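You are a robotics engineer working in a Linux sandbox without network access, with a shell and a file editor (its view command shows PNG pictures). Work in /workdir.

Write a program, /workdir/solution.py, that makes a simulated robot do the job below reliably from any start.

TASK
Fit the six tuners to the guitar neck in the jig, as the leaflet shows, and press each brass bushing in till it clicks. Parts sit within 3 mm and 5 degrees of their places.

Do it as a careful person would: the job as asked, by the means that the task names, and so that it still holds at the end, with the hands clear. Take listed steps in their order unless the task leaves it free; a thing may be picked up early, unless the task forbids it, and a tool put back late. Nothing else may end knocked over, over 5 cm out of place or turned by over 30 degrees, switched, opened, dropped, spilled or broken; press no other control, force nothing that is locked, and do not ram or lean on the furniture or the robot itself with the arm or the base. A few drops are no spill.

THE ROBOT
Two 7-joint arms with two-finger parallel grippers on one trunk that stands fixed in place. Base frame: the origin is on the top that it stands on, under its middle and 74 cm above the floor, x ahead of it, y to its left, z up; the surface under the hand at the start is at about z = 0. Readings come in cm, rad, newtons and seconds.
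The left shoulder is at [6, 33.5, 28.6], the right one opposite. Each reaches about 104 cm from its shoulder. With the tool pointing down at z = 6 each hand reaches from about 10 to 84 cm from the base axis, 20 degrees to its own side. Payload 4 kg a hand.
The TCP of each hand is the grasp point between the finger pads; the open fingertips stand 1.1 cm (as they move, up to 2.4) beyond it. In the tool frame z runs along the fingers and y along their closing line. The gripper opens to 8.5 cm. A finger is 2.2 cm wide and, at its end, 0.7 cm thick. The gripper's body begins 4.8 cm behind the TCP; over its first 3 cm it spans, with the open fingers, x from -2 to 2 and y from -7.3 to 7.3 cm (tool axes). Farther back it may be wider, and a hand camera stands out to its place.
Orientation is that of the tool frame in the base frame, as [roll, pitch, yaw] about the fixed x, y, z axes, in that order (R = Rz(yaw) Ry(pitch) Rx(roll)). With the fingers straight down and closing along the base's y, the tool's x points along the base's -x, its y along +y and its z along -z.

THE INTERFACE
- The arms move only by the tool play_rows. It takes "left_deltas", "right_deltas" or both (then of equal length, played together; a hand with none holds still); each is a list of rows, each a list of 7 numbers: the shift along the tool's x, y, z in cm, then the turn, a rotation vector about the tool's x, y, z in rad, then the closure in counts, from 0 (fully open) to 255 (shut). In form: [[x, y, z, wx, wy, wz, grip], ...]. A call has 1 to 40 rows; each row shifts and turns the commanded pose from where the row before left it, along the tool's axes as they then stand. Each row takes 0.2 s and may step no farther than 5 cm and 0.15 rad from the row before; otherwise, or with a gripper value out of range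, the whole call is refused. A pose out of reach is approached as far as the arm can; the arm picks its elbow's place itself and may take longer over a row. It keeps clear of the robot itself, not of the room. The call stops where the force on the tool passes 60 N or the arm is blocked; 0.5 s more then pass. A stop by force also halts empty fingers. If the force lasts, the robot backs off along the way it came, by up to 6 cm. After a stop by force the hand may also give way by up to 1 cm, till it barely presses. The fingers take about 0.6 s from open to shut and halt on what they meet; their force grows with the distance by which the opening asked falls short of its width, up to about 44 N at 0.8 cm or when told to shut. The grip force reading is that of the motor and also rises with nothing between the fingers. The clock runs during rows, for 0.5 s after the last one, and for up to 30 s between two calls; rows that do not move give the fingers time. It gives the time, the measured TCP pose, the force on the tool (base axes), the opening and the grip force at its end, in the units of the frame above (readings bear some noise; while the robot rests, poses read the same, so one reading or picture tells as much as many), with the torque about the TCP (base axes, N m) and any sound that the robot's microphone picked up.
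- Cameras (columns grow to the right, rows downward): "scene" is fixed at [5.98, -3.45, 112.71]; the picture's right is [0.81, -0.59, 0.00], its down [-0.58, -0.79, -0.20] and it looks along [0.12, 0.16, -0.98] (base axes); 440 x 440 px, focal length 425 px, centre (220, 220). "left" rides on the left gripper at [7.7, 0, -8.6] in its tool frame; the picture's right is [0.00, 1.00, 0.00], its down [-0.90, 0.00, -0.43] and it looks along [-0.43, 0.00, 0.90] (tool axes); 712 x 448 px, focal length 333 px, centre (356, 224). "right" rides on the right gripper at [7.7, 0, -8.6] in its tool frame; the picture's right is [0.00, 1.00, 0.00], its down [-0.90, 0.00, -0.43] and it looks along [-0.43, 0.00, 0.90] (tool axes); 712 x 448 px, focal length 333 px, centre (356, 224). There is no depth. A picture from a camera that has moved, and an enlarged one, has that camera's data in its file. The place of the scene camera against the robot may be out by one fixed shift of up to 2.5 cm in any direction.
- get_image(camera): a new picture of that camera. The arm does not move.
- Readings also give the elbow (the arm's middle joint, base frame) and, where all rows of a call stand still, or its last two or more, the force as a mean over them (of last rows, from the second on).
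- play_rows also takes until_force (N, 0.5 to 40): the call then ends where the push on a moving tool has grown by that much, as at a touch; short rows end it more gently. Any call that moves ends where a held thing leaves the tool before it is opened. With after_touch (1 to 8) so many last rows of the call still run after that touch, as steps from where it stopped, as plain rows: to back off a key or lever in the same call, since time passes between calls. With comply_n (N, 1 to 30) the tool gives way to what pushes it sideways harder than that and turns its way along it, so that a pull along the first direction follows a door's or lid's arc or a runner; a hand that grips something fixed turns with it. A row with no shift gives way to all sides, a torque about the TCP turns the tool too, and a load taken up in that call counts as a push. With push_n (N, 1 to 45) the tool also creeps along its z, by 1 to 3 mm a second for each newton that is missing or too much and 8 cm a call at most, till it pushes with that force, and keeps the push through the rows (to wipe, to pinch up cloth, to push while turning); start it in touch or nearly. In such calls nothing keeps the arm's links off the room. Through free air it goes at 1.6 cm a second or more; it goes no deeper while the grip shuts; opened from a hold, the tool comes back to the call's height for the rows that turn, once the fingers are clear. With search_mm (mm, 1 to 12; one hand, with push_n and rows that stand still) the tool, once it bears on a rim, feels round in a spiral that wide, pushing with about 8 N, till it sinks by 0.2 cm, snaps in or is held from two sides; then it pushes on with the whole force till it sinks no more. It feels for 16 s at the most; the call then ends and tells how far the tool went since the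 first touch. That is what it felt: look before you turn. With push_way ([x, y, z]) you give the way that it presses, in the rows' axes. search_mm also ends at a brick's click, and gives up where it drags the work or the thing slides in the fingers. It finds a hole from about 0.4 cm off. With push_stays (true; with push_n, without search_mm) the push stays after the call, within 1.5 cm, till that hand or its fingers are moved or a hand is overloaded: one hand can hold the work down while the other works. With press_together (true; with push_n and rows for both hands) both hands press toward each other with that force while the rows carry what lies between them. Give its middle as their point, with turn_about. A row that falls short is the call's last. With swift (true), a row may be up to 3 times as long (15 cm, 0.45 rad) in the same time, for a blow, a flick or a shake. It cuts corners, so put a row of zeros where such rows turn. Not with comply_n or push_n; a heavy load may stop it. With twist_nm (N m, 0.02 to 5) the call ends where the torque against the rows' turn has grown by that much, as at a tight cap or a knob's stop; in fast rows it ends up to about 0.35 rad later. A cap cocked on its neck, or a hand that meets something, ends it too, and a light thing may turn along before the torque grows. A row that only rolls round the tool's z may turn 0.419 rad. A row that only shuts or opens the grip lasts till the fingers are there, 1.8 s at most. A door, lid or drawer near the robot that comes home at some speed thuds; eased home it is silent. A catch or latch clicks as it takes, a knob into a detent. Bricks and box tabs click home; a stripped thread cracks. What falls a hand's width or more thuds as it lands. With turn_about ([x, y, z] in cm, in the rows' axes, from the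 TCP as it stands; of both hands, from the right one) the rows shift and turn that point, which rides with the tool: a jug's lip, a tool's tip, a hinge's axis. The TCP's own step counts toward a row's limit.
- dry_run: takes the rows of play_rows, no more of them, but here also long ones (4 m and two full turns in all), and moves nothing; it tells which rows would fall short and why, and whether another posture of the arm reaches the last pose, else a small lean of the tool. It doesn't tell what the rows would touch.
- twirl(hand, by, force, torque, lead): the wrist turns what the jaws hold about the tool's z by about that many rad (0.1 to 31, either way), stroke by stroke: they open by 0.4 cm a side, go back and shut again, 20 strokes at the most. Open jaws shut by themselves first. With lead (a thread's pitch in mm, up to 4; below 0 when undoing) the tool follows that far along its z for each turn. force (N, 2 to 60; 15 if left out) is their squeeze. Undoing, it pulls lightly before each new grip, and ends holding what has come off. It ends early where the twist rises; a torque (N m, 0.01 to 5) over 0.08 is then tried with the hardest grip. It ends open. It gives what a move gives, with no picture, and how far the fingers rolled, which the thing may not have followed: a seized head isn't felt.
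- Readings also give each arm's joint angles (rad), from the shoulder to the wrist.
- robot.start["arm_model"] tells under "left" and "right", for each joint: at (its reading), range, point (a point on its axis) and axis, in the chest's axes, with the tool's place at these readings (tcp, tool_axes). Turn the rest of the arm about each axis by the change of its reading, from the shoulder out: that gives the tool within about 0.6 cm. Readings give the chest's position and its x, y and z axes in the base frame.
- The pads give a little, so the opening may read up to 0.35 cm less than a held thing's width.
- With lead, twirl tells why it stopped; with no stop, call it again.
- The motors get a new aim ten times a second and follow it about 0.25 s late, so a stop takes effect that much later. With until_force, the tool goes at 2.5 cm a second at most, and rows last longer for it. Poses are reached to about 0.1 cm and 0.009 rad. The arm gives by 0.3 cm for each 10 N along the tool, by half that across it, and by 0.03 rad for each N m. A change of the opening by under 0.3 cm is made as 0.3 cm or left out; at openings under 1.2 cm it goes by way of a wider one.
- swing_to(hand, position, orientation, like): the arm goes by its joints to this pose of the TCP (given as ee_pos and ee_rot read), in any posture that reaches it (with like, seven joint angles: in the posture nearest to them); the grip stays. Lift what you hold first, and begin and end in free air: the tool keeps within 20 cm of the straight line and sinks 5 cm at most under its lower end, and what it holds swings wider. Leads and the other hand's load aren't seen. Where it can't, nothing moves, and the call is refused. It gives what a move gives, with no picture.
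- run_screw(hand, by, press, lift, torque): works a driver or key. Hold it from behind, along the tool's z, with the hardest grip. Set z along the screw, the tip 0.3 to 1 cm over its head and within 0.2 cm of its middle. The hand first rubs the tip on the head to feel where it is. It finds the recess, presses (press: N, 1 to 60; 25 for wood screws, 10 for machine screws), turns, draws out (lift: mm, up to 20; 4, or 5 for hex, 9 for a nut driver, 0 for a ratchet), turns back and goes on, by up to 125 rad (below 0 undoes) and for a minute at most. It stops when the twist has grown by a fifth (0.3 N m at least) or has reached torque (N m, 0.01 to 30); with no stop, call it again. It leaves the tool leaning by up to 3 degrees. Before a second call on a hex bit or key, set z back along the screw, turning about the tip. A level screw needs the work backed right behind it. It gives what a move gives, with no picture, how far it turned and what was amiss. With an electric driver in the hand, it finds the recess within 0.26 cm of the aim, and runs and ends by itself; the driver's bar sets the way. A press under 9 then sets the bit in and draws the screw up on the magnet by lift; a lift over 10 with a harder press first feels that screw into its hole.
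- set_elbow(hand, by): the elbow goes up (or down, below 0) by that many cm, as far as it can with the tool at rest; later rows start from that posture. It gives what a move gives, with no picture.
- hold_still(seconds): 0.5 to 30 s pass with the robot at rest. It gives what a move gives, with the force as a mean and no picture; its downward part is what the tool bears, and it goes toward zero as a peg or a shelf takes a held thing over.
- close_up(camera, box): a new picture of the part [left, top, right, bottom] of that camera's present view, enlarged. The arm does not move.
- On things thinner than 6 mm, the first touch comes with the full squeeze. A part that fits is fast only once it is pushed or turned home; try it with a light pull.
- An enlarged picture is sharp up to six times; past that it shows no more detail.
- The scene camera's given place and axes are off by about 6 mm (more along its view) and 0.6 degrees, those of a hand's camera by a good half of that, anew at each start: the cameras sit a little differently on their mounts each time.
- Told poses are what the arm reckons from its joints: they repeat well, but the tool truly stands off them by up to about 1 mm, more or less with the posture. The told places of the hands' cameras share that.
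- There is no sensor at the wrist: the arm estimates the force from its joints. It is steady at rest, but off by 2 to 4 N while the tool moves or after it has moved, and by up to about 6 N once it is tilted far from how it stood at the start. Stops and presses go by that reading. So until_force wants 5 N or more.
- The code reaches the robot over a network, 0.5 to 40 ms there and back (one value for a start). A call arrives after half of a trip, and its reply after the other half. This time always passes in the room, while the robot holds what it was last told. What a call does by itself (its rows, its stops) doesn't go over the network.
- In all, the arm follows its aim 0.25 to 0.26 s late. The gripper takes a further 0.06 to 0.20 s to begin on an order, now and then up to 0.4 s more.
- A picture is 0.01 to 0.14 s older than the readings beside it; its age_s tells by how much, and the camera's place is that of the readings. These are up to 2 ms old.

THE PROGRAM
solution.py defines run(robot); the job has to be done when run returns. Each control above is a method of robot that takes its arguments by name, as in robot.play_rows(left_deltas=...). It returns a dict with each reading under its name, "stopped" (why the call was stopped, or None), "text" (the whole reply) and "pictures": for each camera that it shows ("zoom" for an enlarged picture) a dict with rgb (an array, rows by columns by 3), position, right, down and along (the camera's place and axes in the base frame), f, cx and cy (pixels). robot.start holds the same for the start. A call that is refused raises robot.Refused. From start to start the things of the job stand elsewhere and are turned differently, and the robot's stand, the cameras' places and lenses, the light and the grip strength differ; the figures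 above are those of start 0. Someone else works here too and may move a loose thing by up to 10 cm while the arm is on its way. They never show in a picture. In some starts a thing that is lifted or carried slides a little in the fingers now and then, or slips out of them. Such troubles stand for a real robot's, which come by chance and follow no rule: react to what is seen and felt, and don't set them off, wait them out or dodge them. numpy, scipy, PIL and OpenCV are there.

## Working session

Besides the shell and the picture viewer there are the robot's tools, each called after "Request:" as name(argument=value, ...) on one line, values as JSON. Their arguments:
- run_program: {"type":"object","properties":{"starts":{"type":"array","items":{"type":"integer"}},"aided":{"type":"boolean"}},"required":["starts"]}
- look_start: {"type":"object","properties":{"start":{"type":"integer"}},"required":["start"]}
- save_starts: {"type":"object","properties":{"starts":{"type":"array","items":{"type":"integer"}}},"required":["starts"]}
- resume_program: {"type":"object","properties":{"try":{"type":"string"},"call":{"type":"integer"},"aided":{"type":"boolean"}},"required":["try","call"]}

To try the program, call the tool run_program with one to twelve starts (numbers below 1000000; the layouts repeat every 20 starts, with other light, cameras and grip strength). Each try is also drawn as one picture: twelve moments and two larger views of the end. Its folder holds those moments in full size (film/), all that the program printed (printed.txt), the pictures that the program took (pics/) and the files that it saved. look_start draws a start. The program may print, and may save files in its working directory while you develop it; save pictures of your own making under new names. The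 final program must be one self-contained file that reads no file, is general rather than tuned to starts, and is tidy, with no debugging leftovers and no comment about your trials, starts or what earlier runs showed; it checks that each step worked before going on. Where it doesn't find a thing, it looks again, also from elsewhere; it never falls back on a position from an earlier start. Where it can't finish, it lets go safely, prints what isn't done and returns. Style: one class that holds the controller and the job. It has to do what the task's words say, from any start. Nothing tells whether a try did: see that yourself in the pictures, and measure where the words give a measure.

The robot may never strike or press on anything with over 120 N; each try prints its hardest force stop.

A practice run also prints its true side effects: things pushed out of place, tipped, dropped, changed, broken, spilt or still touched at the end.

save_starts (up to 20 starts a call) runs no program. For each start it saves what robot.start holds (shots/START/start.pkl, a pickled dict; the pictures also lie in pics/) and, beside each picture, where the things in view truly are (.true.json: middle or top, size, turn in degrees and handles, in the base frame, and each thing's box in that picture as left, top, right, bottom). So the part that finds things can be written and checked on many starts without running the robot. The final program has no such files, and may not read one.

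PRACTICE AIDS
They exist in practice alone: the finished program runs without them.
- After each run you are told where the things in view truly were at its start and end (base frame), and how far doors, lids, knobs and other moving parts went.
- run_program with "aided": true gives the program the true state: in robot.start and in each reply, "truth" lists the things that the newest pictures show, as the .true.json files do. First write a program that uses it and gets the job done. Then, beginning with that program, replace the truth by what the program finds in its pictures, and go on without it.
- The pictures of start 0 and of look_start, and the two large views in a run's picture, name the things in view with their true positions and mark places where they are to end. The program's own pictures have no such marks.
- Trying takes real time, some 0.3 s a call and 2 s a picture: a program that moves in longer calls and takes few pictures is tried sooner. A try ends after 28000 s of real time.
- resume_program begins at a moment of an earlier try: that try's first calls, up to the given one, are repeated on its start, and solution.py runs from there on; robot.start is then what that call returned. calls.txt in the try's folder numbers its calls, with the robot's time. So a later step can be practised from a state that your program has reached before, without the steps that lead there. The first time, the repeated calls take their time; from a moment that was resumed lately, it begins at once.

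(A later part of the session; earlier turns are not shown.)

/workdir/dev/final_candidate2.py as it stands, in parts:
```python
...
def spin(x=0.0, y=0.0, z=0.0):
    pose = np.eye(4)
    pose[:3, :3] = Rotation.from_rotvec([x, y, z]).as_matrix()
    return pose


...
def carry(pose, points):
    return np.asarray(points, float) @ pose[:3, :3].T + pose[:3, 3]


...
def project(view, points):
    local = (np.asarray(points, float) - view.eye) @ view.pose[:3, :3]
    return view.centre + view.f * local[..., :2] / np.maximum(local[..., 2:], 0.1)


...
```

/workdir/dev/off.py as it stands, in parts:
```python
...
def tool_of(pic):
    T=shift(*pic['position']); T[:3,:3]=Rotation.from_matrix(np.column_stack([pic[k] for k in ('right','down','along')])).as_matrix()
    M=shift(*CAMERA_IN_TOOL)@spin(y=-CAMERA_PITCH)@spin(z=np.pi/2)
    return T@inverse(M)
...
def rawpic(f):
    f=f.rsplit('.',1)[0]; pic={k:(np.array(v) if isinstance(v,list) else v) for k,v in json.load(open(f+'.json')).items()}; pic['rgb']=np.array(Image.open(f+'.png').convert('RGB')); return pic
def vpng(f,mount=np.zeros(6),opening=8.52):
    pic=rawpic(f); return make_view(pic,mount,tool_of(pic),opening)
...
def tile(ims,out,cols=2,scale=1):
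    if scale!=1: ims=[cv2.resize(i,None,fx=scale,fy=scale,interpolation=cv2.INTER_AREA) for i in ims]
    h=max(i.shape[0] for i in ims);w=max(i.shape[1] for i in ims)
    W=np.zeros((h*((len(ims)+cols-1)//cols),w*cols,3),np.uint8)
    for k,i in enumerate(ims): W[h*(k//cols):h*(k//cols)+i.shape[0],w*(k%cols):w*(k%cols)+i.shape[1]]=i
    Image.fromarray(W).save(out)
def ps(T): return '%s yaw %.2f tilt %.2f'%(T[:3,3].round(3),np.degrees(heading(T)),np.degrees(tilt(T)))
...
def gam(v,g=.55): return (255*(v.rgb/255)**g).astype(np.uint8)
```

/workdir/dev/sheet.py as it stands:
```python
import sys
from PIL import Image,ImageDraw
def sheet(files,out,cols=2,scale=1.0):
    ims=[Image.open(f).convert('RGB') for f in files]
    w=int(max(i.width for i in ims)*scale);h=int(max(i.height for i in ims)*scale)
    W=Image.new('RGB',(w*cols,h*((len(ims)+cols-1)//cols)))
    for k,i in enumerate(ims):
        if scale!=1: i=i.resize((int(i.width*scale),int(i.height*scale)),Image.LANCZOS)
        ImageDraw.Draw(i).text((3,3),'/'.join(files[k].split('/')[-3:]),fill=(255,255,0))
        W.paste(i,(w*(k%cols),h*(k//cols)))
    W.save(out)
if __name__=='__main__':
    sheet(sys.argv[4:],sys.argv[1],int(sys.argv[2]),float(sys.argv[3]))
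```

```bash
cd /workdir; cd runs/051_start118/pics && python3 /workdir/dev/sheet.py /tmp/s118.jpg 3 0.55 $(ls *.png | tail -3); cd ../../051_start112/pics; ls *.png | awk -F_ '$1>380' | tr '\n' ' '; cat /workdir/dev/parts/60_handle.py
```

```text
381_zoom.png 384_zoom.png 390_zoom.png 393_zoom.png 400_zoom.png 411_zoom.png 414_zoom.png 421_zoom.png 424_zoom.png 430_zoom.png 441_zoom.png 444_zoom.png 450_zoom.png 453_zoom.png 475_zoom.png 481_zoom.png 482_right.png 489_left.png 491_left.png 492_zoom.png 499_right.png 500_zoom.png 502_right.png 503_zoom.png 507_left.png 509_left.png 514_zoom.png 517_zoom.png 523_zoom.png 526_zoom.png 532_zoom.png 543_right.png 544_zoom.png 551_zoom.png 556_zoom.png 559_zoom.png 568_left.png 569_zoom.png 573_zoom.png 578_left.png 579_zoom.png 580_zoom.png 583_zoom.png 588_zoom.png 591_zoom.png 597_zoom.png 601_zoom.png 607_zoom.png 610_zoom.png 616_zoom.png 619_zoom.png 625_zoom.png 628_zoom.png 635_zoom.png 638_zoom.png 644_zoom.png 647_zoom.png 653_zoom.png 656_zoom.png 662_zoom.png 665_zoom.png 672_zoom.png 675_zoom.png 681_zoom.png 684_zoom.png 691_zoom.png 694_zoom.png 700_zoom.png 703_zoom.png 710_zoom.png 713_zoom.png 719_zoom.png 722_zoom.png 729_zoom.png 732_zoom.png 738_zoom.png 741_zoom.png 747_zoom.png 751_zoom.png 757_zoom.png 760_zoom.png 770_zoom.png 773_zoom.png 779_zoom.png 782_zoom.png 788_zoom.png 791_zoom.png 798_zoom.png 801_zoom.png     # ------------------------------------------------------------ handling

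    def plan_move(self, part, targets, limit=np.inf):
        """Choose the hand, grip and postures that take the part to one of the targets (pose, extra cost).

        The limit is on the cost of the grip alone: on how slanted, shallow, hidden and hemmed in it is.
        """
        room = self.room_blocks(without=part)
        blocks = {hand: room + self.robot_blocks(hand, self.parking(OTHER[hand])) for hand in HANDS}
        room += self.trunk_blocks()
        close = nearby(room, part.pose[:3, 3], 45)
        solved = {}

        def posture(hand, *goals):
            key = hand, (np.round(goals, 2) + 0.0).tobytes()
            if key not in solved:
                solved[key] = self.best_posture(hand, goals, hand_balls(2.0), blocks[hand], 0.8)
            return solved[key]

        def takes_for(grip):
            tool = part.pose @ grip.best
            if not in_view(tool, carry(part.pose, part.kind.balance), close):
                return
            failures = sum(distance(tool, old) < 2 and np.linalg.norm(turn_between(tool, old)) < 0.4
                           for old in self.failed)
            for pose, shallow in grip.poses:
                for play, extra in ((1.6, 0), (0.7, 0.25)) if pads_free(grip, pose) else ():
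                    tight, back = way_in(part.pose @ pose, grip.width + play, close)
                    cost = grip.cost + shallow + extra + tight + 0.5 * failures ** 2
                    if cost < limit:
                        yield Record(cost=cost, grip=pose, width=grip.width, opening=grip.width + play,
                                     back=back, tight=tight)

        best = None
        for grip in grips_for(part):
            if grip.cost > (limit if best is None else min(limit, best.cost - 0.3)):
                break
            aims = [(target @ grip.roll, extra) for target, extra in targets
                    if slant(target @ grip.roll @ grip.best) < STEEPEST]
            takes = list(takes_for(grip)) if aims else []
            for target, extra in aims if takes else ():
                take = min(takes, key=lambda take: take.cost + 3 * drop_height(target @ take.grip, grip.width))
                drop = drop_height(target @ take.grip, grip.width)
                first, last = part.pose @ take.grip, shift(z=drop) @ target @ take.grip
                cost = take.cost + extra + 3 * drop + slant_cost(last)
                if best and cost + 0.3 > best.cost or drop > 1 or way_in(last, grip.width + 0.6, room)[0] > 0.5:
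                    continue
                for hand in HANDS:
                    start = posture(hand, first @ shift(z=-take.back), first)
                    end = start and posture(hand, shift(z=HOVER) @ last, last)
                    total = end and cost + start[0] + end[0] + 0.15 * np.abs(end[1] - start[1]).max()
                    if end and (not best or total < best.cost):
                        best = Record(**{**vars(take), "cost": total}, hand=hand, target=target,
                                      start=start[1], end=end[1])
        return best

    def open_spots(self, part):
        """A few places on the table with room all round for a slanted hand, the handiest first."""
        grid = carry(self.bench(), [(x, y, 0) for x in range(-30, 21, 3) for y in range(-45, 61, 3)])
        blocks = self.room_blocks(without=part)[len(TABLE):] + self.trunk_blocks()
        room, headroom = (gaps(grid + z * UP, 0, blocks) for z in (0.5, 16))
        spans = np.array([np.linalg.norm((grid - arm.joints[1])[:, :2], axis=1) for arm in self.arms.values()])
        cost = (0.25 * np.linalg.norm(grid - part.pose[:3, 3], axis=1) + np.maximum(np.abs(spans - 44) - 8, 0).min(0)
                + 2 * np.maximum(10 - room, 0) + np.maximum(22 - headroom, 0) + 99 * (room < 5.5)
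                + np.maximum(24 - np.linalg.norm(grid, axis=1), 0))
        for _ in range(5):
            spot = grid[cost.argmin()]
            cost += 999 * (np.linalg.norm(grid - spot, axis=1) < 12)
            yield spot

    def plan_staging(self, part):
        """Plan to set an awkward part down in the open: more upright, or else so that it can be righted next."""
        def targets(spot, rests):
            return [(shift(*spot) @ spin(z=k * np.pi / 4) @ rest, 2 * tilt(rest)) for rest in rests for k in range(8)]

        def righting(part, spot):
            return self.plan_move(part, targets(spot, better))

        spots, rests = list(self.open_spots(part)), [rest for rest, _ in part.kind.rests]
        alike = max(rests, key=lambda rest: rest[2, :3] @ part.pose[2, :3] - abs(tilt(rest) - tilt(part.pose)))
        better = [rest for rest in rests if tilt(rest) < tilt(alike) - 0.6]
        for spot in spots if better else ():
            if plan := righting(part, spot):
                return plan
        for spot in spots:
            if np.linalg.norm(spot - part.pose[:3, 3]) > 8 and self.plan_move(part, targets(spot, [alike])):
                handy = [(pose, cost) for pose, cost in targets(spot, [alike])
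                         if not better or righting(Record(kind=part.kind, pose=pose), spot)]
                if plan := self.plan_move(part, handy):
                    return plan
        return None

    def take(self, part, plan, home):
        """Look at the part from close by, grip it and lift it."""
        hand, kind, planned = plan.hand, part.kind, part.pose
        print("plan", kind.name, ps(part.pose), hand, round(plan.cost, 2), ps(plan.grip @ spin(y=np.pi)), "tight", round(plan.tight, 2), plan.back, "t", round(self.reading["t"]))  #D
        self.failed.append(planned @ plan.grip)
        self.park(OTHER[hand])
        self.set_opening(hand, plan.opening)
        self.travel(hand, plan.start)
        self.way_out[hand] = shift(z=0.5) @ self.aimed[hand]
        if plan.back > HOVER and self.glide(hand, planned @ plan.grip @ shift(z=-HOVER), 1.0, until_force=8):
            raise Setback(f"the hand does not get in to the {kind.name}")
        pose, far = self.examine(hand, kind, carry(planned, kind.mark), planned)
        if pose is None:
            self.forget(part)
            raise Setback(f"the {kind.name} is not where it was")
        part.pose = rolled_like(pose, planned) if kind is BUSHING else pose
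        if (distance(part.pose, planned) > 1.5 or np.linalg.norm(turn_between(planned, part.pose)) > 0.3
                or way_in(part.pose @ plan.grip, plan.opening, self.room_blocks(without=part))[0] > plan.tight + 2):
            raise Setback(f"the {kind.name} lies otherwise than was thought")
        stopped = self.glide(hand, part.pose @ plan.grip @ shift(z=-2.5), 1.0, until_force=8)
        self.rest(hand, 1)
        near = self.look(hand, carry(part.pose, kind.shape.edges[:, :3]), 0.8)
        part.pose, support = settle([far, near], kind, part.pose)
        self.note("near", near, (kind.shape, part.pose), support=support)  #D
        if support < 0.48:
            self.forget(part)
            raise Setback(f"the {kind.name} has moved")
        grip = part.pose @ plan.grip
        if stopped or self.glide(hand, grip, 1.0, until_force=8) or distance(self.tool(hand), grip) > 0.25:
            raise Setback(f"the fingers do not get round the {kind.name}")
        self.set_opening(hand, 0)
        print("  grip", self.opening(hand), ps(inverse(part.pose @ plan.grip) @ self.tool(hand)))  #D
        if not plan.width - 0.3 < self.opening(hand) < plan.width + 0.2:
            self.set_opening(hand, plan.opening)
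            raise Setback(f"the grip on the {kind.name} failed")
        self.failed.pop()
        self.hold(part, hand, home or (plan.start, part.pose))
        self.come_out(hand)

    def hold(self, part, hand, home):
        """Note that the hand has the part, and where it can be put down if need be: a posture and a pose."""
        part.hand, part.width, part.in_hand = hand, self.opening(hand), inverse(self.tool(hand)) @ part.pose
        part.home, self.held = home, part

    def let_go(self, spread=0.8):
        part, self.held = self.held, None
        part.pose = self.tool(part.hand) @ part.in_hand
        self.set_opening(part.hand, part.width + spread)
        self.glide(part.hand, shift(z=4.5) @ self.aimed[part.hand])
        self.rest(part.hand, 1)

    def set_down(self, posture, target):
        """Put the held part down gently."""
        part = self.held
        self.travel(part.hand, posture)
        self.glide(part.hand, shift(z=1.6) @ target @ inverse(part.in_hand))
        self.glide(part.hand, shift(z=-1.9) @ self.aimed[part.hand], 0.2, until_force=6)
        print("  set down", ps(self.tool(part.hand) @ part.in_hand))  #D
        self.let_go()

    def plan_drag(self, part):
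        """Choose how to slide a part that is hemmed in, under the fingertips, to where there is more room."""
        room = self.room_blocks(without=part)
        blocks = {hand: room + self.robot_blocks(hand, self.parking(OTHER[hand])) for hand in HANDS}
        close = nearby(room[len(TABLE):] + self.trunk_blocks(), part.pose[:3, 3], 45)
        points, top = carry(part.pose, part.kind.shape.edges[::5, :3]), carry(part.pose, part.kind.balance)
        top[2] = points[np.linalg.norm((points - top)[:, :2], axis=1) < 0.9, 2].max()
        lengths, turns = np.arange(0, 12.1, 0.5), heading(self.jig) + np.arange(24) * np.pi / 12
        slides = np.array([carry(spin(z=turn), np.outer(lengths, (1, 0, 0))) for turn in turns])
        free = np.minimum.accumulate(gaps(points + slides[:, :, None] + 0.2 * UP, 0, close).min(2), axis=1)
        handle = carry(part.pose, part.kind.holds[0].frame[:3, 3])
        gain = np.minimum(gaps(handle + slides, 0, close), 4) - 0.08 * lengths
        gain[(free < min(free[0, 0], 0.1) - 0.2) | (lengths < 1)] = -np.inf
        fingers = [(0, 0)] + [(opening, side * finger) for side in (-1, 1)
                              for opening, finger in ((2.6, 1.65), (2.6, 1.3), (2.6, 1.0), (3.3, 1.95))]
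        tools = [(shift(*top) @ pointing_down(turn, lean) @ shift(aside, finger, -fingertip(opening)), opening)
                 for opening, finger in fingers for lean in (0, 0.2, -0.2, 0.4, -0.4)
                 for aside in (0, 0.7, -0.7) for turn in turns]
        tools = [item for item in tools if way_in(*item, close)[0] < 1.5]
        for k in np.argsort(-gain.max(1))[:8]:
            slide = slides[k, gain[k].argmax()]
            for tool, opening in tools if slide.any() else ():
                along = [shift(*share * slide) @ tool for share in np.linspace(0, 1, int(np.linalg.norm(slide)) + 2)]
                if all(way_in(pose, opening, close)[0] < 1.5 for pose in along):
                    goals = tool @ shift(z=-way_in(tool, opening, close)[1]), tool, along[-1]
                    options = [(start, hand) for hand in HANDS
                               if (start := self.best_posture(hand, goals, hand_balls(opening), blocks[hand], 0.8))]
                    if options:
                        (_, start), hand = min(options, key=lambda option: option[0][0])
                        return Record(hand=hand, start=start, tool=tool, opening=opening, slide=shift(*slide))
        return None

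    def drag(self, part):
        """Press lightly on the part and slide it into the open."""
        plan = self.plan_drag(part)
        self.failed.append(part.pose)
        self.forget(part)
        if not plan:
            self.failed.append(part.pose)
            raise Setback(f"there is no way to take the {part.kind.name}")
        hand = plan.hand
        print("plan drag", part.kind.name, ps(part.pose), hand, plan.slide[:2, 3].round(1), ps(plan.tool), "t", round(self.reading["t"]))  #D
        self.park(OTHER[hand])
        self.set_opening(hand, plan.opening)
        self.travel(hand, plan.start)
        self.way_out[hand] = shift(z=0.5) @ self.aimed[hand]
        if self.glide(hand, shift(z=0.8) @ plan.tool, 1.0, until_force=8):
            raise Setback(f"the hand does not get in to the {part.kind.name}")
        if self.glide(hand, shift(z=-0.4) @ plan.tool, 0.15, until_force=6):
            self.glide(hand, shift(z=-0.2) @ self.aimed[hand])
        print("  touch", ps(inverse(plan.tool) @ self.tool(hand)), self.reading[hand + "_contact_force"])  #D
        self.glide(hand, plan.slide @ self.aimed[hand], 0.4, until_force=15)
        print("  slid", ps(inverse(plan.slide @ plan.tool) @ self.tool(hand)), self.reading[hand + "_contact_force"])  #D
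        self.way_out[hand], self.clue = plan.slide @ self.way_out[hand], carry(plan.slide, self.clue)
        self.come_out(hand)

    def stage(self, part):
        """Move an awkward part to where, or turn it so that, it is easier to take."""
        plan = self.plan_staging(part)
        if not plan:
            return self.drag(part)
        self.take(part, plan, home=(plan.end, plan.target))
        self.set_down(*part.home)
        self.forget(part)
        self.scan(plan.hand, self.look(plan.hand))

    def fetch(self, seat):
        """Bring a loose part over the seat; return it, or None if one had to be readied first.

        Parts that are in the way at the nest come first, and those that have given trouble last.
        """
        def rank(part):
            aside = gaps(carry(part.pose, kind.balls[:, :3]), kind.balls[:, 3], placed(self.jig, NEST_SPACE)).min() > 0
            return (sum(distance(part.pose, old) < 5 for old in self.failed) // 2, aside, tilt(part.pose) > 0.5,
                    distance(part.pose, goal))

        kind, goal = seat.kind, self.jig @ seat.pose
        if not self.loose(kind):
            self.look_round(seat, thorough=True)
            return None
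        part = min(self.loose(kind), key=rank)
        targets = [goal] if kind is TUNER else [goal @ shift(z=kind.release) @ spin(z=k * np.pi / 6) for k in range(12)]
        limit = 0.6 + 0.07 * seat.attempts
        plan = tilt(part.pose) < 0.6 and self.plan_move(part, [(target, 0) for target in targets], limit)
        if not plan:
            return self.stage(part)
        self.take(part, plan, home=None)
        self.travel(plan.hand, plan.end)
        return part

    # ------------------------------------------------------------- fitting

    def look_at_seat(self, hand, seat):
        """A picture of the seat with its surroundings, and the seat's pose as that picture has it."""
        goal, kind = self.jig @ seat.pose, seat.kind
        base, shape = (self.jig, NEST_SHAPE) if kind is TUNER else (self.jig @ shift(z=NECK_SEAT), HEAD_SHAPE)
        poses = [goal] if self.held is None else [goal, self.tool(hand) @ self.held.in_hand]
        points = [carry(base, shape.edges[:, :3]), *(carry(pose, kind.shape.edges[:, :3]) for pose in poses)]
        view = self.look(hand, np.vstack(points), 0.5)
        if self.held is not None:
            self.see_held(view)
        things = [(part.kind.shape, part.pose) for part in self.parts if distance(part.pose, goal) < 14]
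        seen, support = fit([covered_by(view, *things)], shape, base, (0.15, 0.03, 0.003, 0.008), 0.3)
        if support < 0.35:
            raise Setback(f"the {kind.name}'s seat is not seen clearly")
        goal = seen @ inverse(base) @ goal
        self.note("seat", view, (shape, seen), *([] if self.held is None else [(kind.shape, self.held.pose)]), support=support)  #D
        return view, levelled(goal, goal[2, 3])

    def see_held(self, view):
        """Refine how the part sits in the fingers: as it was gripped, unless it has clearly slid down."""
        part = self.held
        tool, turn = self.tool(part.hand), 0.1 if part.kind is TUNER else 0.001
        pose = tool @ part.in_hand
        snug = fit([view], part.kind.shape, pose, (0.2, 0.05, 0.01, turn), 0.2)
        slid = [fit([view], part.kind.shape, shift(z=-sag) @ pose, (0.3, 0.06, 0.1, turn), 0.4) for sag in (0.1, 0.3)]
        slid = [item for item in slid if (item[0] - pose)[2, 3] < 0.15 and item[1] > snug[1] + 0.08]
        part.pose, support = max(slid, key=lambda item: item[1], default=snug)
        print("   held", ps(inverse(pose) @ part.pose), round(snug[1], 2), round(support, 2))  #D
        if support < part.kind.firm:
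            raise Setback(f"the {part.kind.name} sits badly in the fingers")
        part.in_hand = inverse(tool) @ part.pose

    def insert(self, part, seat):
        """Lower the held part into its seat; where it meets the rim instead, try a little to each side."""
        hand, kind = part.hand, part.kind

        def come_over(goal, height):
            if kind is BUSHING:
                goal = rolled_like(goal, self.tool(hand) @ part.in_hand)
            self.glide(hand, shift(z=kind.rim + height) @ goal @ inverse(part.in_hand), 1.5)

        goal, lag = self.look_at_seat(hand, seat)[1], np.zeros(2)
        for probes in (PROBES[:6], PROBES):
            come_over(goal, 0.5 if kind is TUNER else 1.2)
            self.rest(hand, 1)
            view, goal = self.look_at_seat(hand, seat)
            sight = carry(goal, (0, 0, kind.rim)) - view.eye
            for along, across, turn in probes:
                aside = kind.play * carry(spin(z=np.arctan2(sight[1], sight[0])), (along, across, 0))
                come_over(shift(*aside[:2] - lag) @ goal @ spin(z=0.04 * turn), 0.35)
                bottom = shift(z=kind.release - kind.rim - 0.35) @ self.aimed[hand]
                self.glide(hand, bottom, 0.15, until_force=kind.force)
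                height = (self.tool(hand) @ part.in_hand - goal)[2, 3]
                print("   down", (along, across, turn), bool(self.reading["stopped"]), ps(inverse(goal) @ self.tool(hand) @ part.in_hand))  #D
                if height < (kind.rim + max(kind.release, 0)) / 2:
                    return
                lag = (lag + (self.tool(hand) - bottom)[:2, 3]) / 2 if lag.any() else (self.tool(hand) - bottom)[:2, 3]
                self.glide(hand, shift(z=kind.rim + 0.35 - height) @ self.aimed[hand])
                if abs(height - kind.rim + 0.05) > 0.13:
                    # The touch tells the rim's true height, and so how far along the line of sight it lies.
                    goal = shift(*sight / sight[2] * np.clip(height - kind.rim + 0.05, -0.3, 0.3)) @ goal
        raise Setback(f"the {kind.name} does not go into its seat")

    def confirm(self, view, part, seat, goal):
        """Whether the picture shows the part lying in its seat, which it has at the goal."""
        fits = [fit([view], part.kind.shape, shift(z=lift) @ goal, (0.1, 0.03, 0.03, 0.05), 0.2)
                for lift in ((0,) if part.kind is TUNER else (0, 0.3, 0.6))]
        if part.kind is TUNER and fits[0][1] < 0.6:
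            fits.append(identify(view, TUNER, [[goal]]))
        pose, support = max(fits, key=lambda item: item[1])
        self.note("confirm", view, (part.kind.shape, pose), support=support)  #D
        print("   lies", ps(inverse(goal) @ pose), round(support, 2))  #D
        seated = support > 0.41 and self.sits(part.kind, inverse(goal) @ pose)
        if seated:
            self.occupy(seat, part)
        else:
            self.forget(part)
        return seated

    def fill(self, seat):
        """Fetch a tuner or bushing and fit it."""
        part = self.fetch(seat)
        if part is not None:
            self.insert(part, seat)
            self.let_go()
            self.finish(part.hand, part, seat)

    def revisit(self, seat):
        """Come back to a bushing that lies in its seat but has not clicked."""
        hand = self.nest_hand()
        self.park(OTHER[hand])
        self.set_opening(hand, 2.3)
        above = shift(z=HOVER + 2) @ self.jig @ seat.pose
        self.reach(hand, [above @ pointing_down(k * np.pi / 6) for k in range(12)])
        self.finish(hand, seat.part, seat)

    def finish(self, hand, part, seat):
        """Check that the part under the hand lies in its seat, and if it is a bushing, press it."""
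        view, goal = self.look_at_seat(hand, seat)
        if not self.confirm(view, part, seat, goal):
            self.scan(hand, self.look(hand))
            raise Setback(f"the {part.kind.name} does not lie in its seat")
        if seat.kind is BUSHING:
            self.press(hand, seat, goal)
        else:
            self.check_tuners(view, goal @ inverse(seat.pose))

    def check_tuners(self, view, jig):
        """Make sure that the fitted tuners in the view still lie in their pockets."""
        shown = [seat for seat in self.seats if seat.kind is TUNER and seat.done
                 and visible_edges(view, TUNER.shape, jig @ seat.pose).lengths.sum() > TUNER.outline]
        if not all([self.confirm(view, seat.part, seat, jig @ seat.pose) for seat in shown]):
            raise Setback("a tuner has left its pocket")

    def press(self, hand, seat, goal):
        """Press the bushing with the fingertips, one on each side of the post, till it clicks."""
        self.set_opening(hand, 0.9)
        home = rolled_like(shift(z=BUSHING_HEIGHT + fingertip(0.9)) @ goal @ pointing_down(0), self.tool(hand))
        clicks = self.clicks
        self.glide(hand, shift(z=1.6) @ home)
        self.glide(hand, home, 0.2, until_force=8)
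        print("   touch", ps(inverse(home) @ self.tool(hand)), self.opening(hand))  #D
        for force in (28, 45):
            if self.clicks == clicks and (self.tool(hand) - home)[2, 3] < 0.8:
                self.push(hand, force, 6)
                print("   push", force, ps(inverse(home) @ self.tool(hand)), self.reading[hand + "_contact_force"], self.clicks - clicks, self.opening(hand))  #D
        seat.done = self.clicks > clicks
        self.set_opening(hand, 2.3)
        self.glide(hand, shift(z=4.5) @ self.aimed[hand])
        if not seat.done:
            raise Setback("the bushing has not clicked")
```

View /tmp/s118.jpg

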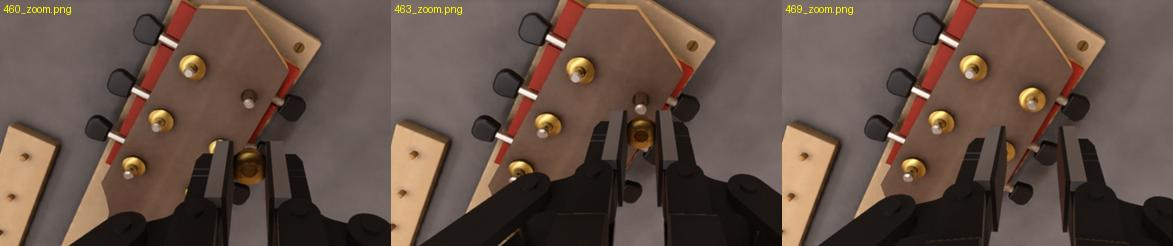

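```bash
cd /workdir/runs/051_start118/pics && python3 /workdir/dev/sheet.py /tmp/s118.jpg 4 0.42 $(ls *.png | tail -13 | head -8); cd /workdir/runs/051_start112/pics; python3 /workdir/dev/sheet.py /tmp/s112.jpg 4 0.45 450_zoom.png 453_zoom.png 475_zoom.png 481_zoom.png 482_right.png 492_zoom.png 500_zoom.png 503_zoom.png 514_zoom.png 517_zoom.png 523_zoom.png 526_zoom.png 532_zoom.png 544_zoom.png 551_zoom.png 556_zoom.png 559_zoom.png 568_left.png 569_zoom.png 578_left.png; grep -n "" ../calls.txt | sed -n '405,445p' | cut -d: -f2 | tr '\n' ';'
```

```text
405 701.3 s play_rows;406 706.4 s swing_to;407 706.4 s close_up;408 707.6 s play_rows;409 708.3 s play_rows;410 708.3 s close_up;411 709.1 s play_rows;412 711.6 s play_rows;413 712.3 s play_rows;414 713.0 s play_rows;415 715.3 s play_rows;416 716.0 s play_rows;417 716.7 s play_rows;418 719.0 s play_rows;419 719.7 s play_rows;420 720.4 s play_rows;421 722.7 s play_rows;422 723.5 s play_rows;423 724.3 s play_rows;424 726.7 s play_rows;425 727.4 s play_rows;426 728.1 s play_rows;427 730.4 s play_rows;428 731.1 s play_rows;429 731.8 s play_rows;430 732.5 s play_rows;431 732.5 s close_up;432 733.6 s play_rows;433 736.0 s play_rows;434 737.5 s play_rows;435 738.6 s play_rows;436 739.3 s play_rows;437 739.3 s close_up;438 739.3 s get_image;439 740.5 s play_rows;440 743.1 s swing_to;441 745.5 s swing_to;442 749.4 s swing_to;443 750.4 s swing_to;444 756.4 s swing_to;445 756.4 s get_image;
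```

View /tmp/s118.jpg

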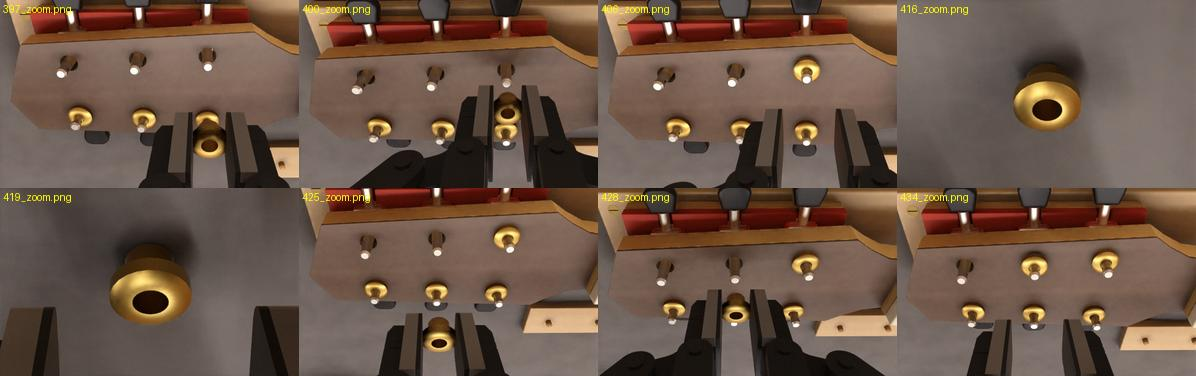

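View /tmp/s112.jpg

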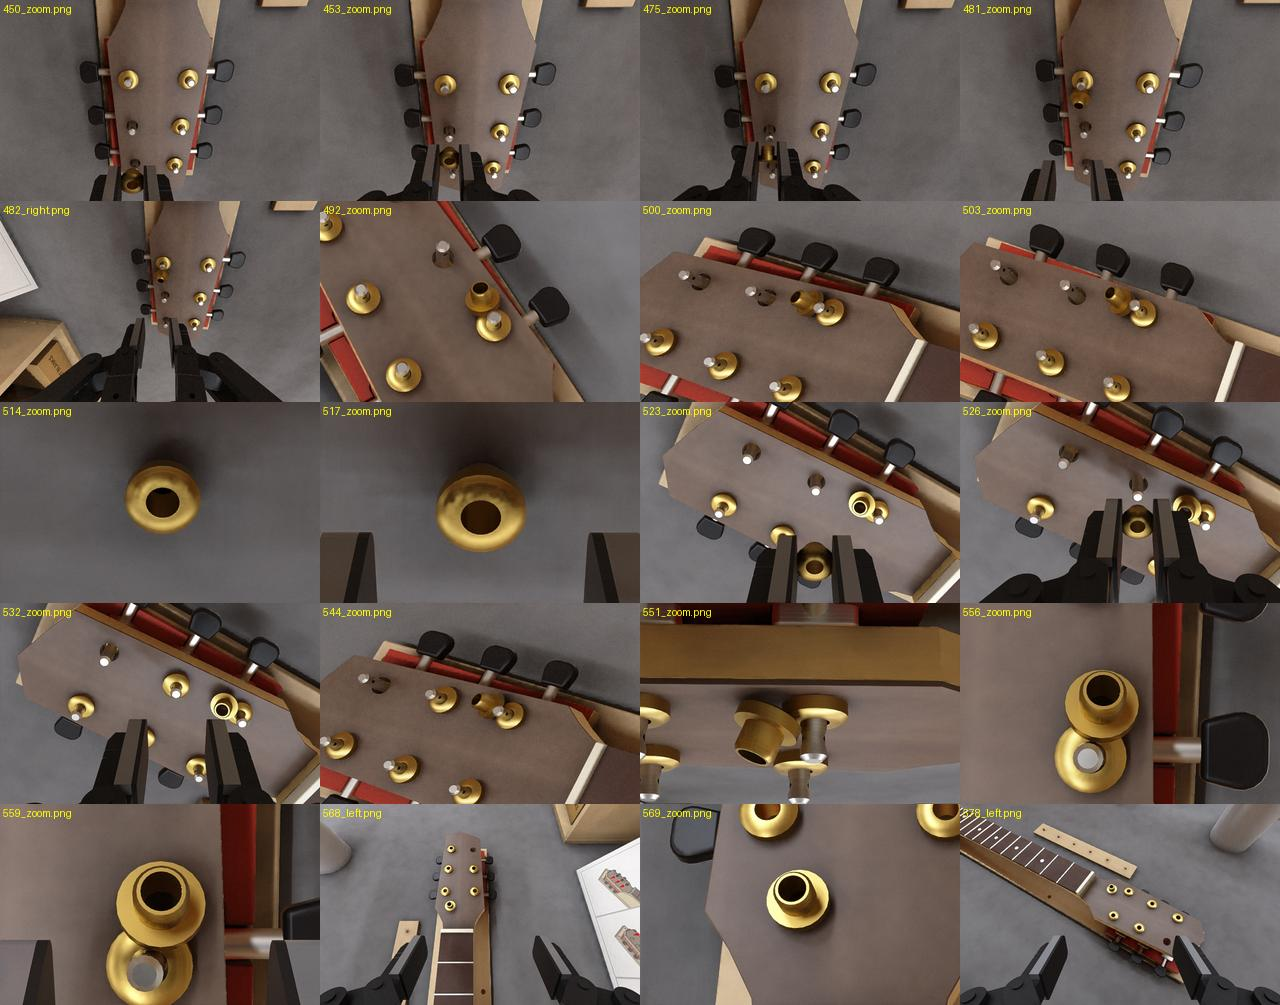

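```bash
cd /workdir && mkdir -p keep/s112 && cp runs/051_start112/pics/{441,444,450,453,475,481,492,500,503,544,551,556,559,569}_zoom.* runs/051_start112/pics/{568,578}_left.* keep/s112/ && cat dev/parts/25_grips.py && cat > /tmp/z.py <<'E'
from off import *
P='/workdir/keep/s112/'
ims=[]
for n in ('450','453','475'):
    pic=rawpic(P+n+'_zoom.png'); T=tool_of(pic); v=vpng(P+n+'_zoom.png',opening=1.5)
    print(n,ps(T@spin(y=np.pi)))
    c=project(v,carry(T,(0,0,2.2))).astype(int)
    im=np.pad(gam(v,.6),((80,80),(80,80),(0,0)))[c[1]:c[1]+140,c[0]+10:c[0]+150]
    ims.append(cv2.resize(im,None,fx=3,fy=3,interpolation=cv2.INTER_CUBIC))
for n in ('441','444','556','559'): print(n,ps(tool_of(rawpic(P+n+'_zoom.png'))@spin(y=np.pi)))
tile(ims,'/tmp/z.png',3)
E
dev/pd /tmp/z.py
```

```text
def grips_for(part):
    """Ways to hold a tuner or bushing as it lies, the best first.

    The jaws close level.  Each way has tool poses in the part's frame with their costs, from
    a deep and central hold to one by the fingertips' corner.  A bushing is round, so it may
    be put down with whatever roll suits the grip.
    """
    solids = [planes for planes in part.kind.shape.solids if planes is not None]
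    grips = []
    for hold in part.kind.holds:
        up, tip = (part.pose @ hold.frame)[2, :3], fingertip(hold.width)
        standing = hold.round and abs(up[2]) > 0.95
        if standing:
            yaws = np.radians(np.arange(-180, 180, 15))
        elif hold.round:
            yaws = wrap(np.arctan2(up[1], up[0]) + np.array([0, np.pi]))
        else:
            yaws = (0, np.pi) if abs(up[1]) < 0.45 else ()
        pads = [(x, side * (hold.width / 2 + 0.09), tip - back)
                for x in np.linspace(-1.1, 1.1, 9) for side in (-1, 1) for back in np.arange(0, 3.7, 0.3)]
        for yaw, lean in product(yaws, np.radians(np.arange(-180, 180, 6))):
            turned = hold.frame @ pointing_down(yaw, lean)
            if slant(part.pose @ turned) < STEEPEST:
                poses = [(turned @ shift(aside, 0, bite - tip), 0.8 * abs(aside) + 0.12 * k ** 2)
                         for aside in (0, 0.35, -0.35, 0.6, -0.6) for k, bite in enumerate(hold.bites)]
                hidden = 0.4 * min(yaw ** 2, 3) if part.kind is TUNER else 0
                roll = spin(z=np.copysign(np.pi / 2, lean) - yaw) if part.kind is BUSHING else np.eye(4)
                grips.append(Record(best=poses[0][0], poses=poses, pads=pads, solids=solids, width=hold.width,
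                                    roll=roll, cost=slant_cost(part.pose @ turned) + hidden + hold.cost))
    return sorted(grips, key=lambda grip: grip.cost)


def pads_free(grip, pose):
    """Whether the pads meet the part only where it has the grip's width."""
    points = carry(pose, grip.pads)
    return all((points @ planes[:, :3].T + planes[:, 3]).max(1).min() > 0.07 for planes in grip.solids)


def slant(tool):
    return np.pi - tilt(tool)


def slant_cost(tool):
    return 1.25 * slant(tool) ** 2 + 0.3 * slant(tool)


def way_in(tool, opening, blocks):
    """What it costs to bring the hand to the pose along its axis, and how far back it is in the clear.

    The cost grows as the hand uses up its margins, and is infinite where the hand does not fit.
    """
    balls = hand_balls(opening)
    backs = np.r_[0, 0, 2.5, np.arange(HOVER, 22, 3)]
    points = carry(tool, balls[:, :3]) - backs[:, None, None] * tool[:3, 2]
    points[1] += 1.5 * UP
    room = gaps(points, balls[:, 3], blocks)
    free = np.flatnonzero((room.min(1) > 1.1) & (backs >= HOVER))
    if not len(free):
        return np.inf, HOVER
    room, tips = room[:free[0]].min(0), balls[:, 2] > -2.2
    body = room[~tips].min()
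    if room[tips].min() < 0.06 or body < -1:
        return np.inf, HOVER
    beside = gaps(points[0, tips] + 0.3 * UP, balls[tips, 3], blocks).min()
    cost = 3 * max(0, 0.33 - beside) + max(0, 0.7 - body) + 20 * max(0, 0.2 - body)
    return cost + 0.2 * (backs[free[0]] - HOVER), backs[free[0]]


def in_view(tool, point, blocks):
    """Whether the hand's camera sees the point as the hand comes in to the pose."""
    eyes = carry(tool, [CAMERA_IN_TOOL - back * UP for back in (2.5, HOVER)])
    return gaps(np.linspace([point, point], eyes, 17)[1:], 0, blocks).min() > 0


def drop_height(tool, width):
    """How far the tool has to stay above the pose to keep its fingertips off the table."""
    corners = [(x, 0, fingertip(width)) for x in (-1.1, 1.1)]
    return max(0.0, 0.1 - carry(tool, corners)[:, 2].min())


450 [39.207 25.773 13.721] yaw 89.95 tilt 6.19
453 [39.28  25.9    9.926] yaw 89.94 tilt 6.03
475 [39.428 26.167  9.135] yaw 89.95 tilt 5.42
441 [21.487 -6.282  8.843] yaw 165.05 tilt 6.01
444 [21.285 -6.224  5.376] yaw 165.07 tilt 5.96
556 [40.272 19.563 12.669] yaw -87.35 tilt 24.87
559 [39.925 21.017  9.436] yaw -90.22 tilt 25.31
```

View /tmp/z.png

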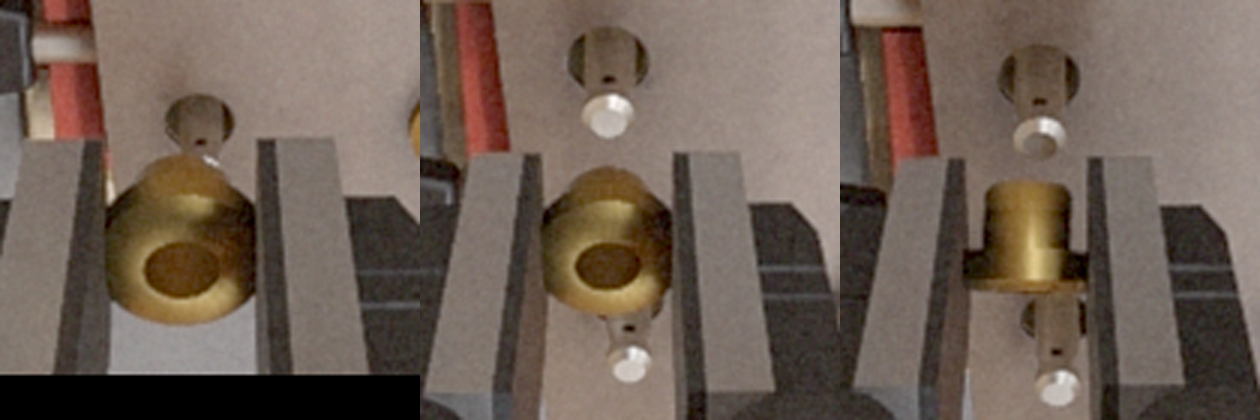

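```bash
cd /workdir && sed -n '1,51p;80,131p' dev/parts/65_neck.py; grep -n "def gaps" -A16 dev/parts/10_head.py; grep -n "def hand_balls" -A22 dev/parts/*.py | cut -d- -f3-
```

```text
    # ------------------------------------------------------------ the neck

    def plan_neck(self, neck):
        """Choose how to hold the neck near its balance point, so that it can be brought beside the jig and onto it."""
        room = self.room_blocks(without=neck)
        beside = shift(*11 * self.bench()[:2, 0], 8) @ self.jig
        best = None
        for hand, along, yaw, lean in product(HANDS, (0, 2, -2, 4, -4), (0, np.pi), (0, 0.25, -0.25, 0.5, -0.5)):
            grip = shift(NECK_BALANCE + along, 0, 0.8 + abs(lean)) @ pointing_down(yaw, lean) @ shift(z=-fingertip(4.8))
            cost = 0.3 * abs(along) + 2 * slant_cost(grip) + 4 * (hand == self.nest_hand())
            if best and cost > best.cost or way_in(neck.pose @ grip, 6.6, room)[0] > 0.5:
                continue
            blocks, balls = room + self.robot_blocks(hand, self.parking(OTHER[hand])), hand_balls(6.6)
            start = self.best_posture(hand, [neck.pose @ grip @ shift(z=-HOVER), neck.pose @ grip], balls, blocks)
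            goals = [beside @ grip, *(shift(z=z) @ self.jig @ grip for z in (8, NECK_SEAT))]
            end = start and self.best_posture(hand, goals, balls, blocks, near=start[1])
            if end and (not best or cost + start[0] + end[0] < best.cost):
                best = Record(cost=cost + start[0] + end[0], hand=hand, grip=grip, start=start[1], end=end[1])
        return best

    def nest_hand(self):
        return min(HANDS, key=lambda hand: np.linalg.norm(self.arms[hand].joints[1] - carry(self.jig, (25, 0, 0))))

    def take_neck(self, neck, plan):
        hand = plan.hand
        print("plan neck", ps(neck.pose), hand, round(plan.cost, 2), ps(plan.grip @ spin(y=np.pi)), "t", round(self.reading["t"]))  #D
        self.park(OTHER[hand])
        self.set_opening(hand, 6.6)
        self.travel(hand, plan.start)
        for height in (3, 0):
            view = self.look(hand)
            pose, support = settle_neck(view, neck.pose)
            self.note("neck", view, (NECK.shape, pose), support=support)  #D
            if support < 0.5 or distance(pose @ plan.grip, neck.pose @ plan.grip) > 1:
                self.forget(neck)
                raise Setback("the neck is not where it was")
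            neck.pose = pose
            if self.glide(hand, pose @ plan.grip @ shift(z=-height), 1.0, until_force=10):
                raise Setback("the fingers do not get round the neck")
        self.set_opening(hand, 0)
        self.rest(hand, 3)
        print("  grip", self.opening(hand), self.reading[hand + "_contact_force"], self.reading[hand + "_torque"])  #D
        if not 4.2 < self.opening(hand) < 5.4:
            self.set_opening(hand, 6.6)
            raise Setback("the grip on the neck failed")
        self.hold(neck, hand, (plan.start, neck.pose))
        self.glide(hand, shift(z=5) @ self.aimed[hand], 0.7)
        self.rest(hand, 3)  #D
        print("  lifted", self.opening(hand), self.reading[hand + "_contact_force"], self.reading[hand + "_torque"], ps(self.tool(hand) @ neck.in_hand))  #D

    def watch_jig(self, watcher):
        pose, support = max(fits, key=lambda item: item[1])
        self.note("wide", views[0], (NECK.shape, pose), support=support)  #D
        if support < 0.45:
            raise Setback("the neck is not seen clearly")
        head = carry(pose, (0, 0, HEAD_TOP))
        return shift(*head) @ spin(z=heading(pose)) @ spin(y=-np.arcsin(pose[2, 0])) @ shift(z=-HEAD_TOP)

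    def line_up(self, neck, watcher, goal):
        """Move the held neck to the goal, and correct it till the watching camera finds it there."""
        for _ in range(5):
            self.glide(neck.hand, goal @ inverse(neck.in_hand), 1.2)
            self.rest(neck.hand, 3)
            pose = self.watch_neck(watcher, self.tool(neck.hand) @ neck.in_hand)
            neck.in_hand = inverse(self.tool(neck.hand)) @ pose
            head, heel = carry(inverse(goal) @ pose, [(0, 0, 0), (HEEL, 0, 0)])
            print("   head", head.round(2), "heel", heel.round(2))  #D
            if np.linalg.norm(head[:2]) < 0.1 and abs(head[2]) < 0.3 and abs(heel[1]) < 0.15 and abs(heel[2]) < 0.6:
                return

    def seat_neck(self, seat):
        """Lower the neck over the posts, while the other hand's camera watches its head."""
        if not self.known(NECK):
            return self.look_round(seat, thorough=True)
        neck, = self.known(NECK)
        plan = self.plan_neck(neck)
        if not plan:
            raise Setback("there is no way to take the neck")
        holder, watcher = plan.hand, OTHER[plan.hand]
        self.take_neck(neck, plan)
        self.travel(holder, plan.end)
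        jig = self.watch_jig(watcher)
        self.glide(holder, shift(z=8) @ jig @ inverse(neck.in_hand), 1.2)
        for sway in (0, 0, 1, -1, 2, -2):
            goal = jig @ seat.pose @ spin(z=0.003 * sway)
            self.line_up(neck, watcher, shift(z=3.8) @ goal)
            self.glide(holder, shift(z=2.9) @ goal @ inverse(neck.in_hand), 0.4)
            self.glide(holder, shift(z=-0.8) @ goal @ inverse(neck.in_hand), 0.15, until_force=9)
            height = (self.tool(holder) @ neck.in_hand - goal)[2, 3]
            print("   down", sway, ps(inverse(goal) @ self.tool(holder) @ neck.in_hand))  #D
            if height < 0.45:
                break
            self.glide(holder, shift(z=3.8 - height) @ self.aimed[holder], 0.5)
        else:
            raise Setback("the neck does not go down over the posts")
        self.let_go(spread=1.6)
        neck.pose = self.watch_neck(watcher, goal)
        head, heel = carry(inverse(jig @ seat.pose) @ neck.pose, [(0, 0, 0), (HEEL, 0, 0)])
        print("   final head", head.round(2), "heel", heel.round(2))  #D
        if np.linalg.norm(head[:2]) > 0.25 or head[2] > 0.3 or abs(heel[1]) > 0.6 or heel[2] > 0.8:
            raise Setback("the neck does not lie flat in the jig")
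        self.occupy(seat, neck)

141:def gaps(points, radii, blocks):
142-    """Distance from each ball to the nearest of the blocks."""
143-    flat = points.reshape(-1, 3)
144-    nearest = np.full(len(flat), 99.0)
145-    for pose, half, radius in blocks:
146-        out = np.abs((flat - pose[:3, 3]) @ pose[:3, :3]) - half
147-        away = np.sqrt((np.maximum(out, 0) ** 2).sum(1)) + np.minimum(out.max(1), 0)
148-        nearest = np.minimum(nearest, away - radius)
149-    return nearest.reshape(points.shape[:-1]) - radii
150-
151-
152-def nearby(blocks, point, radius):
153-    return [item for item in blocks if gaps(point[None], radius, [item])[0] < 0]
154-
155-
156-def hand_balls(opening):
157-    """The hand as balls (x, y, z, radius) in the tool frame, margins included."""
dev/parts/10_head.py:156:def hand_balls(opening):
    """The hand as balls (x, y, z, radius) in the tool frame, margins included."""
    tip, half = fingertip(opening), opening / 2
    balls = [(0, 0, -z, 4.6) for z in (12, 15, 18, 21)] + [(0, 0, -z, 5.2) for z in (25, 28)]
    balls += [(-4.2, 0, -9.3, 2.2), (-4.2, 0, -11, 2.2), (8.1, 0, -9.9, 2.5), (5.3, 0, -11.6, 1.6)]
    balls += [(5.8, y, -15.1, 2.7) for y in (-3, 0, 3)]
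    for side in (-1, 1):
        balls += [(x, side * (half + 0.35), tip - 0.35, 0.35) for x in (-0.75, 0, 0.75)]
        balls += [(x, side * (half + 0.35), tip - 0.1, 0.1) for x in (-1.0, 1.0)]
        balls += [(x, side * (half + 0.65), tip - z, 0.75) for x in (-0.5, 0.5) for z in (1.25, 2.2, 3.2)]
        lower = np.array([0, side * (half + 2.3), tip - 5.2, 1.7])
        upper = np.array([0, side * (5.3 + 0.08 * opening), -6.7 - 0.2 * opening, 1.7])
        balls += [(0, side * (half + 0.9), tip - 4.8, 1.7), lower, (lower + upper) / 2, upper]
        balls += [(0, side * 1.8, -7.3, 2.7)]
    return np.array(balls, float)


# -------------------------------------------------------------- kinematics

def read_arm(start, hand):
    model = start["arm_model"][hand]
    chest = shift(*start["chest position"])
    chest[:3, :3] = np.array(start["chest axes"]).T
```

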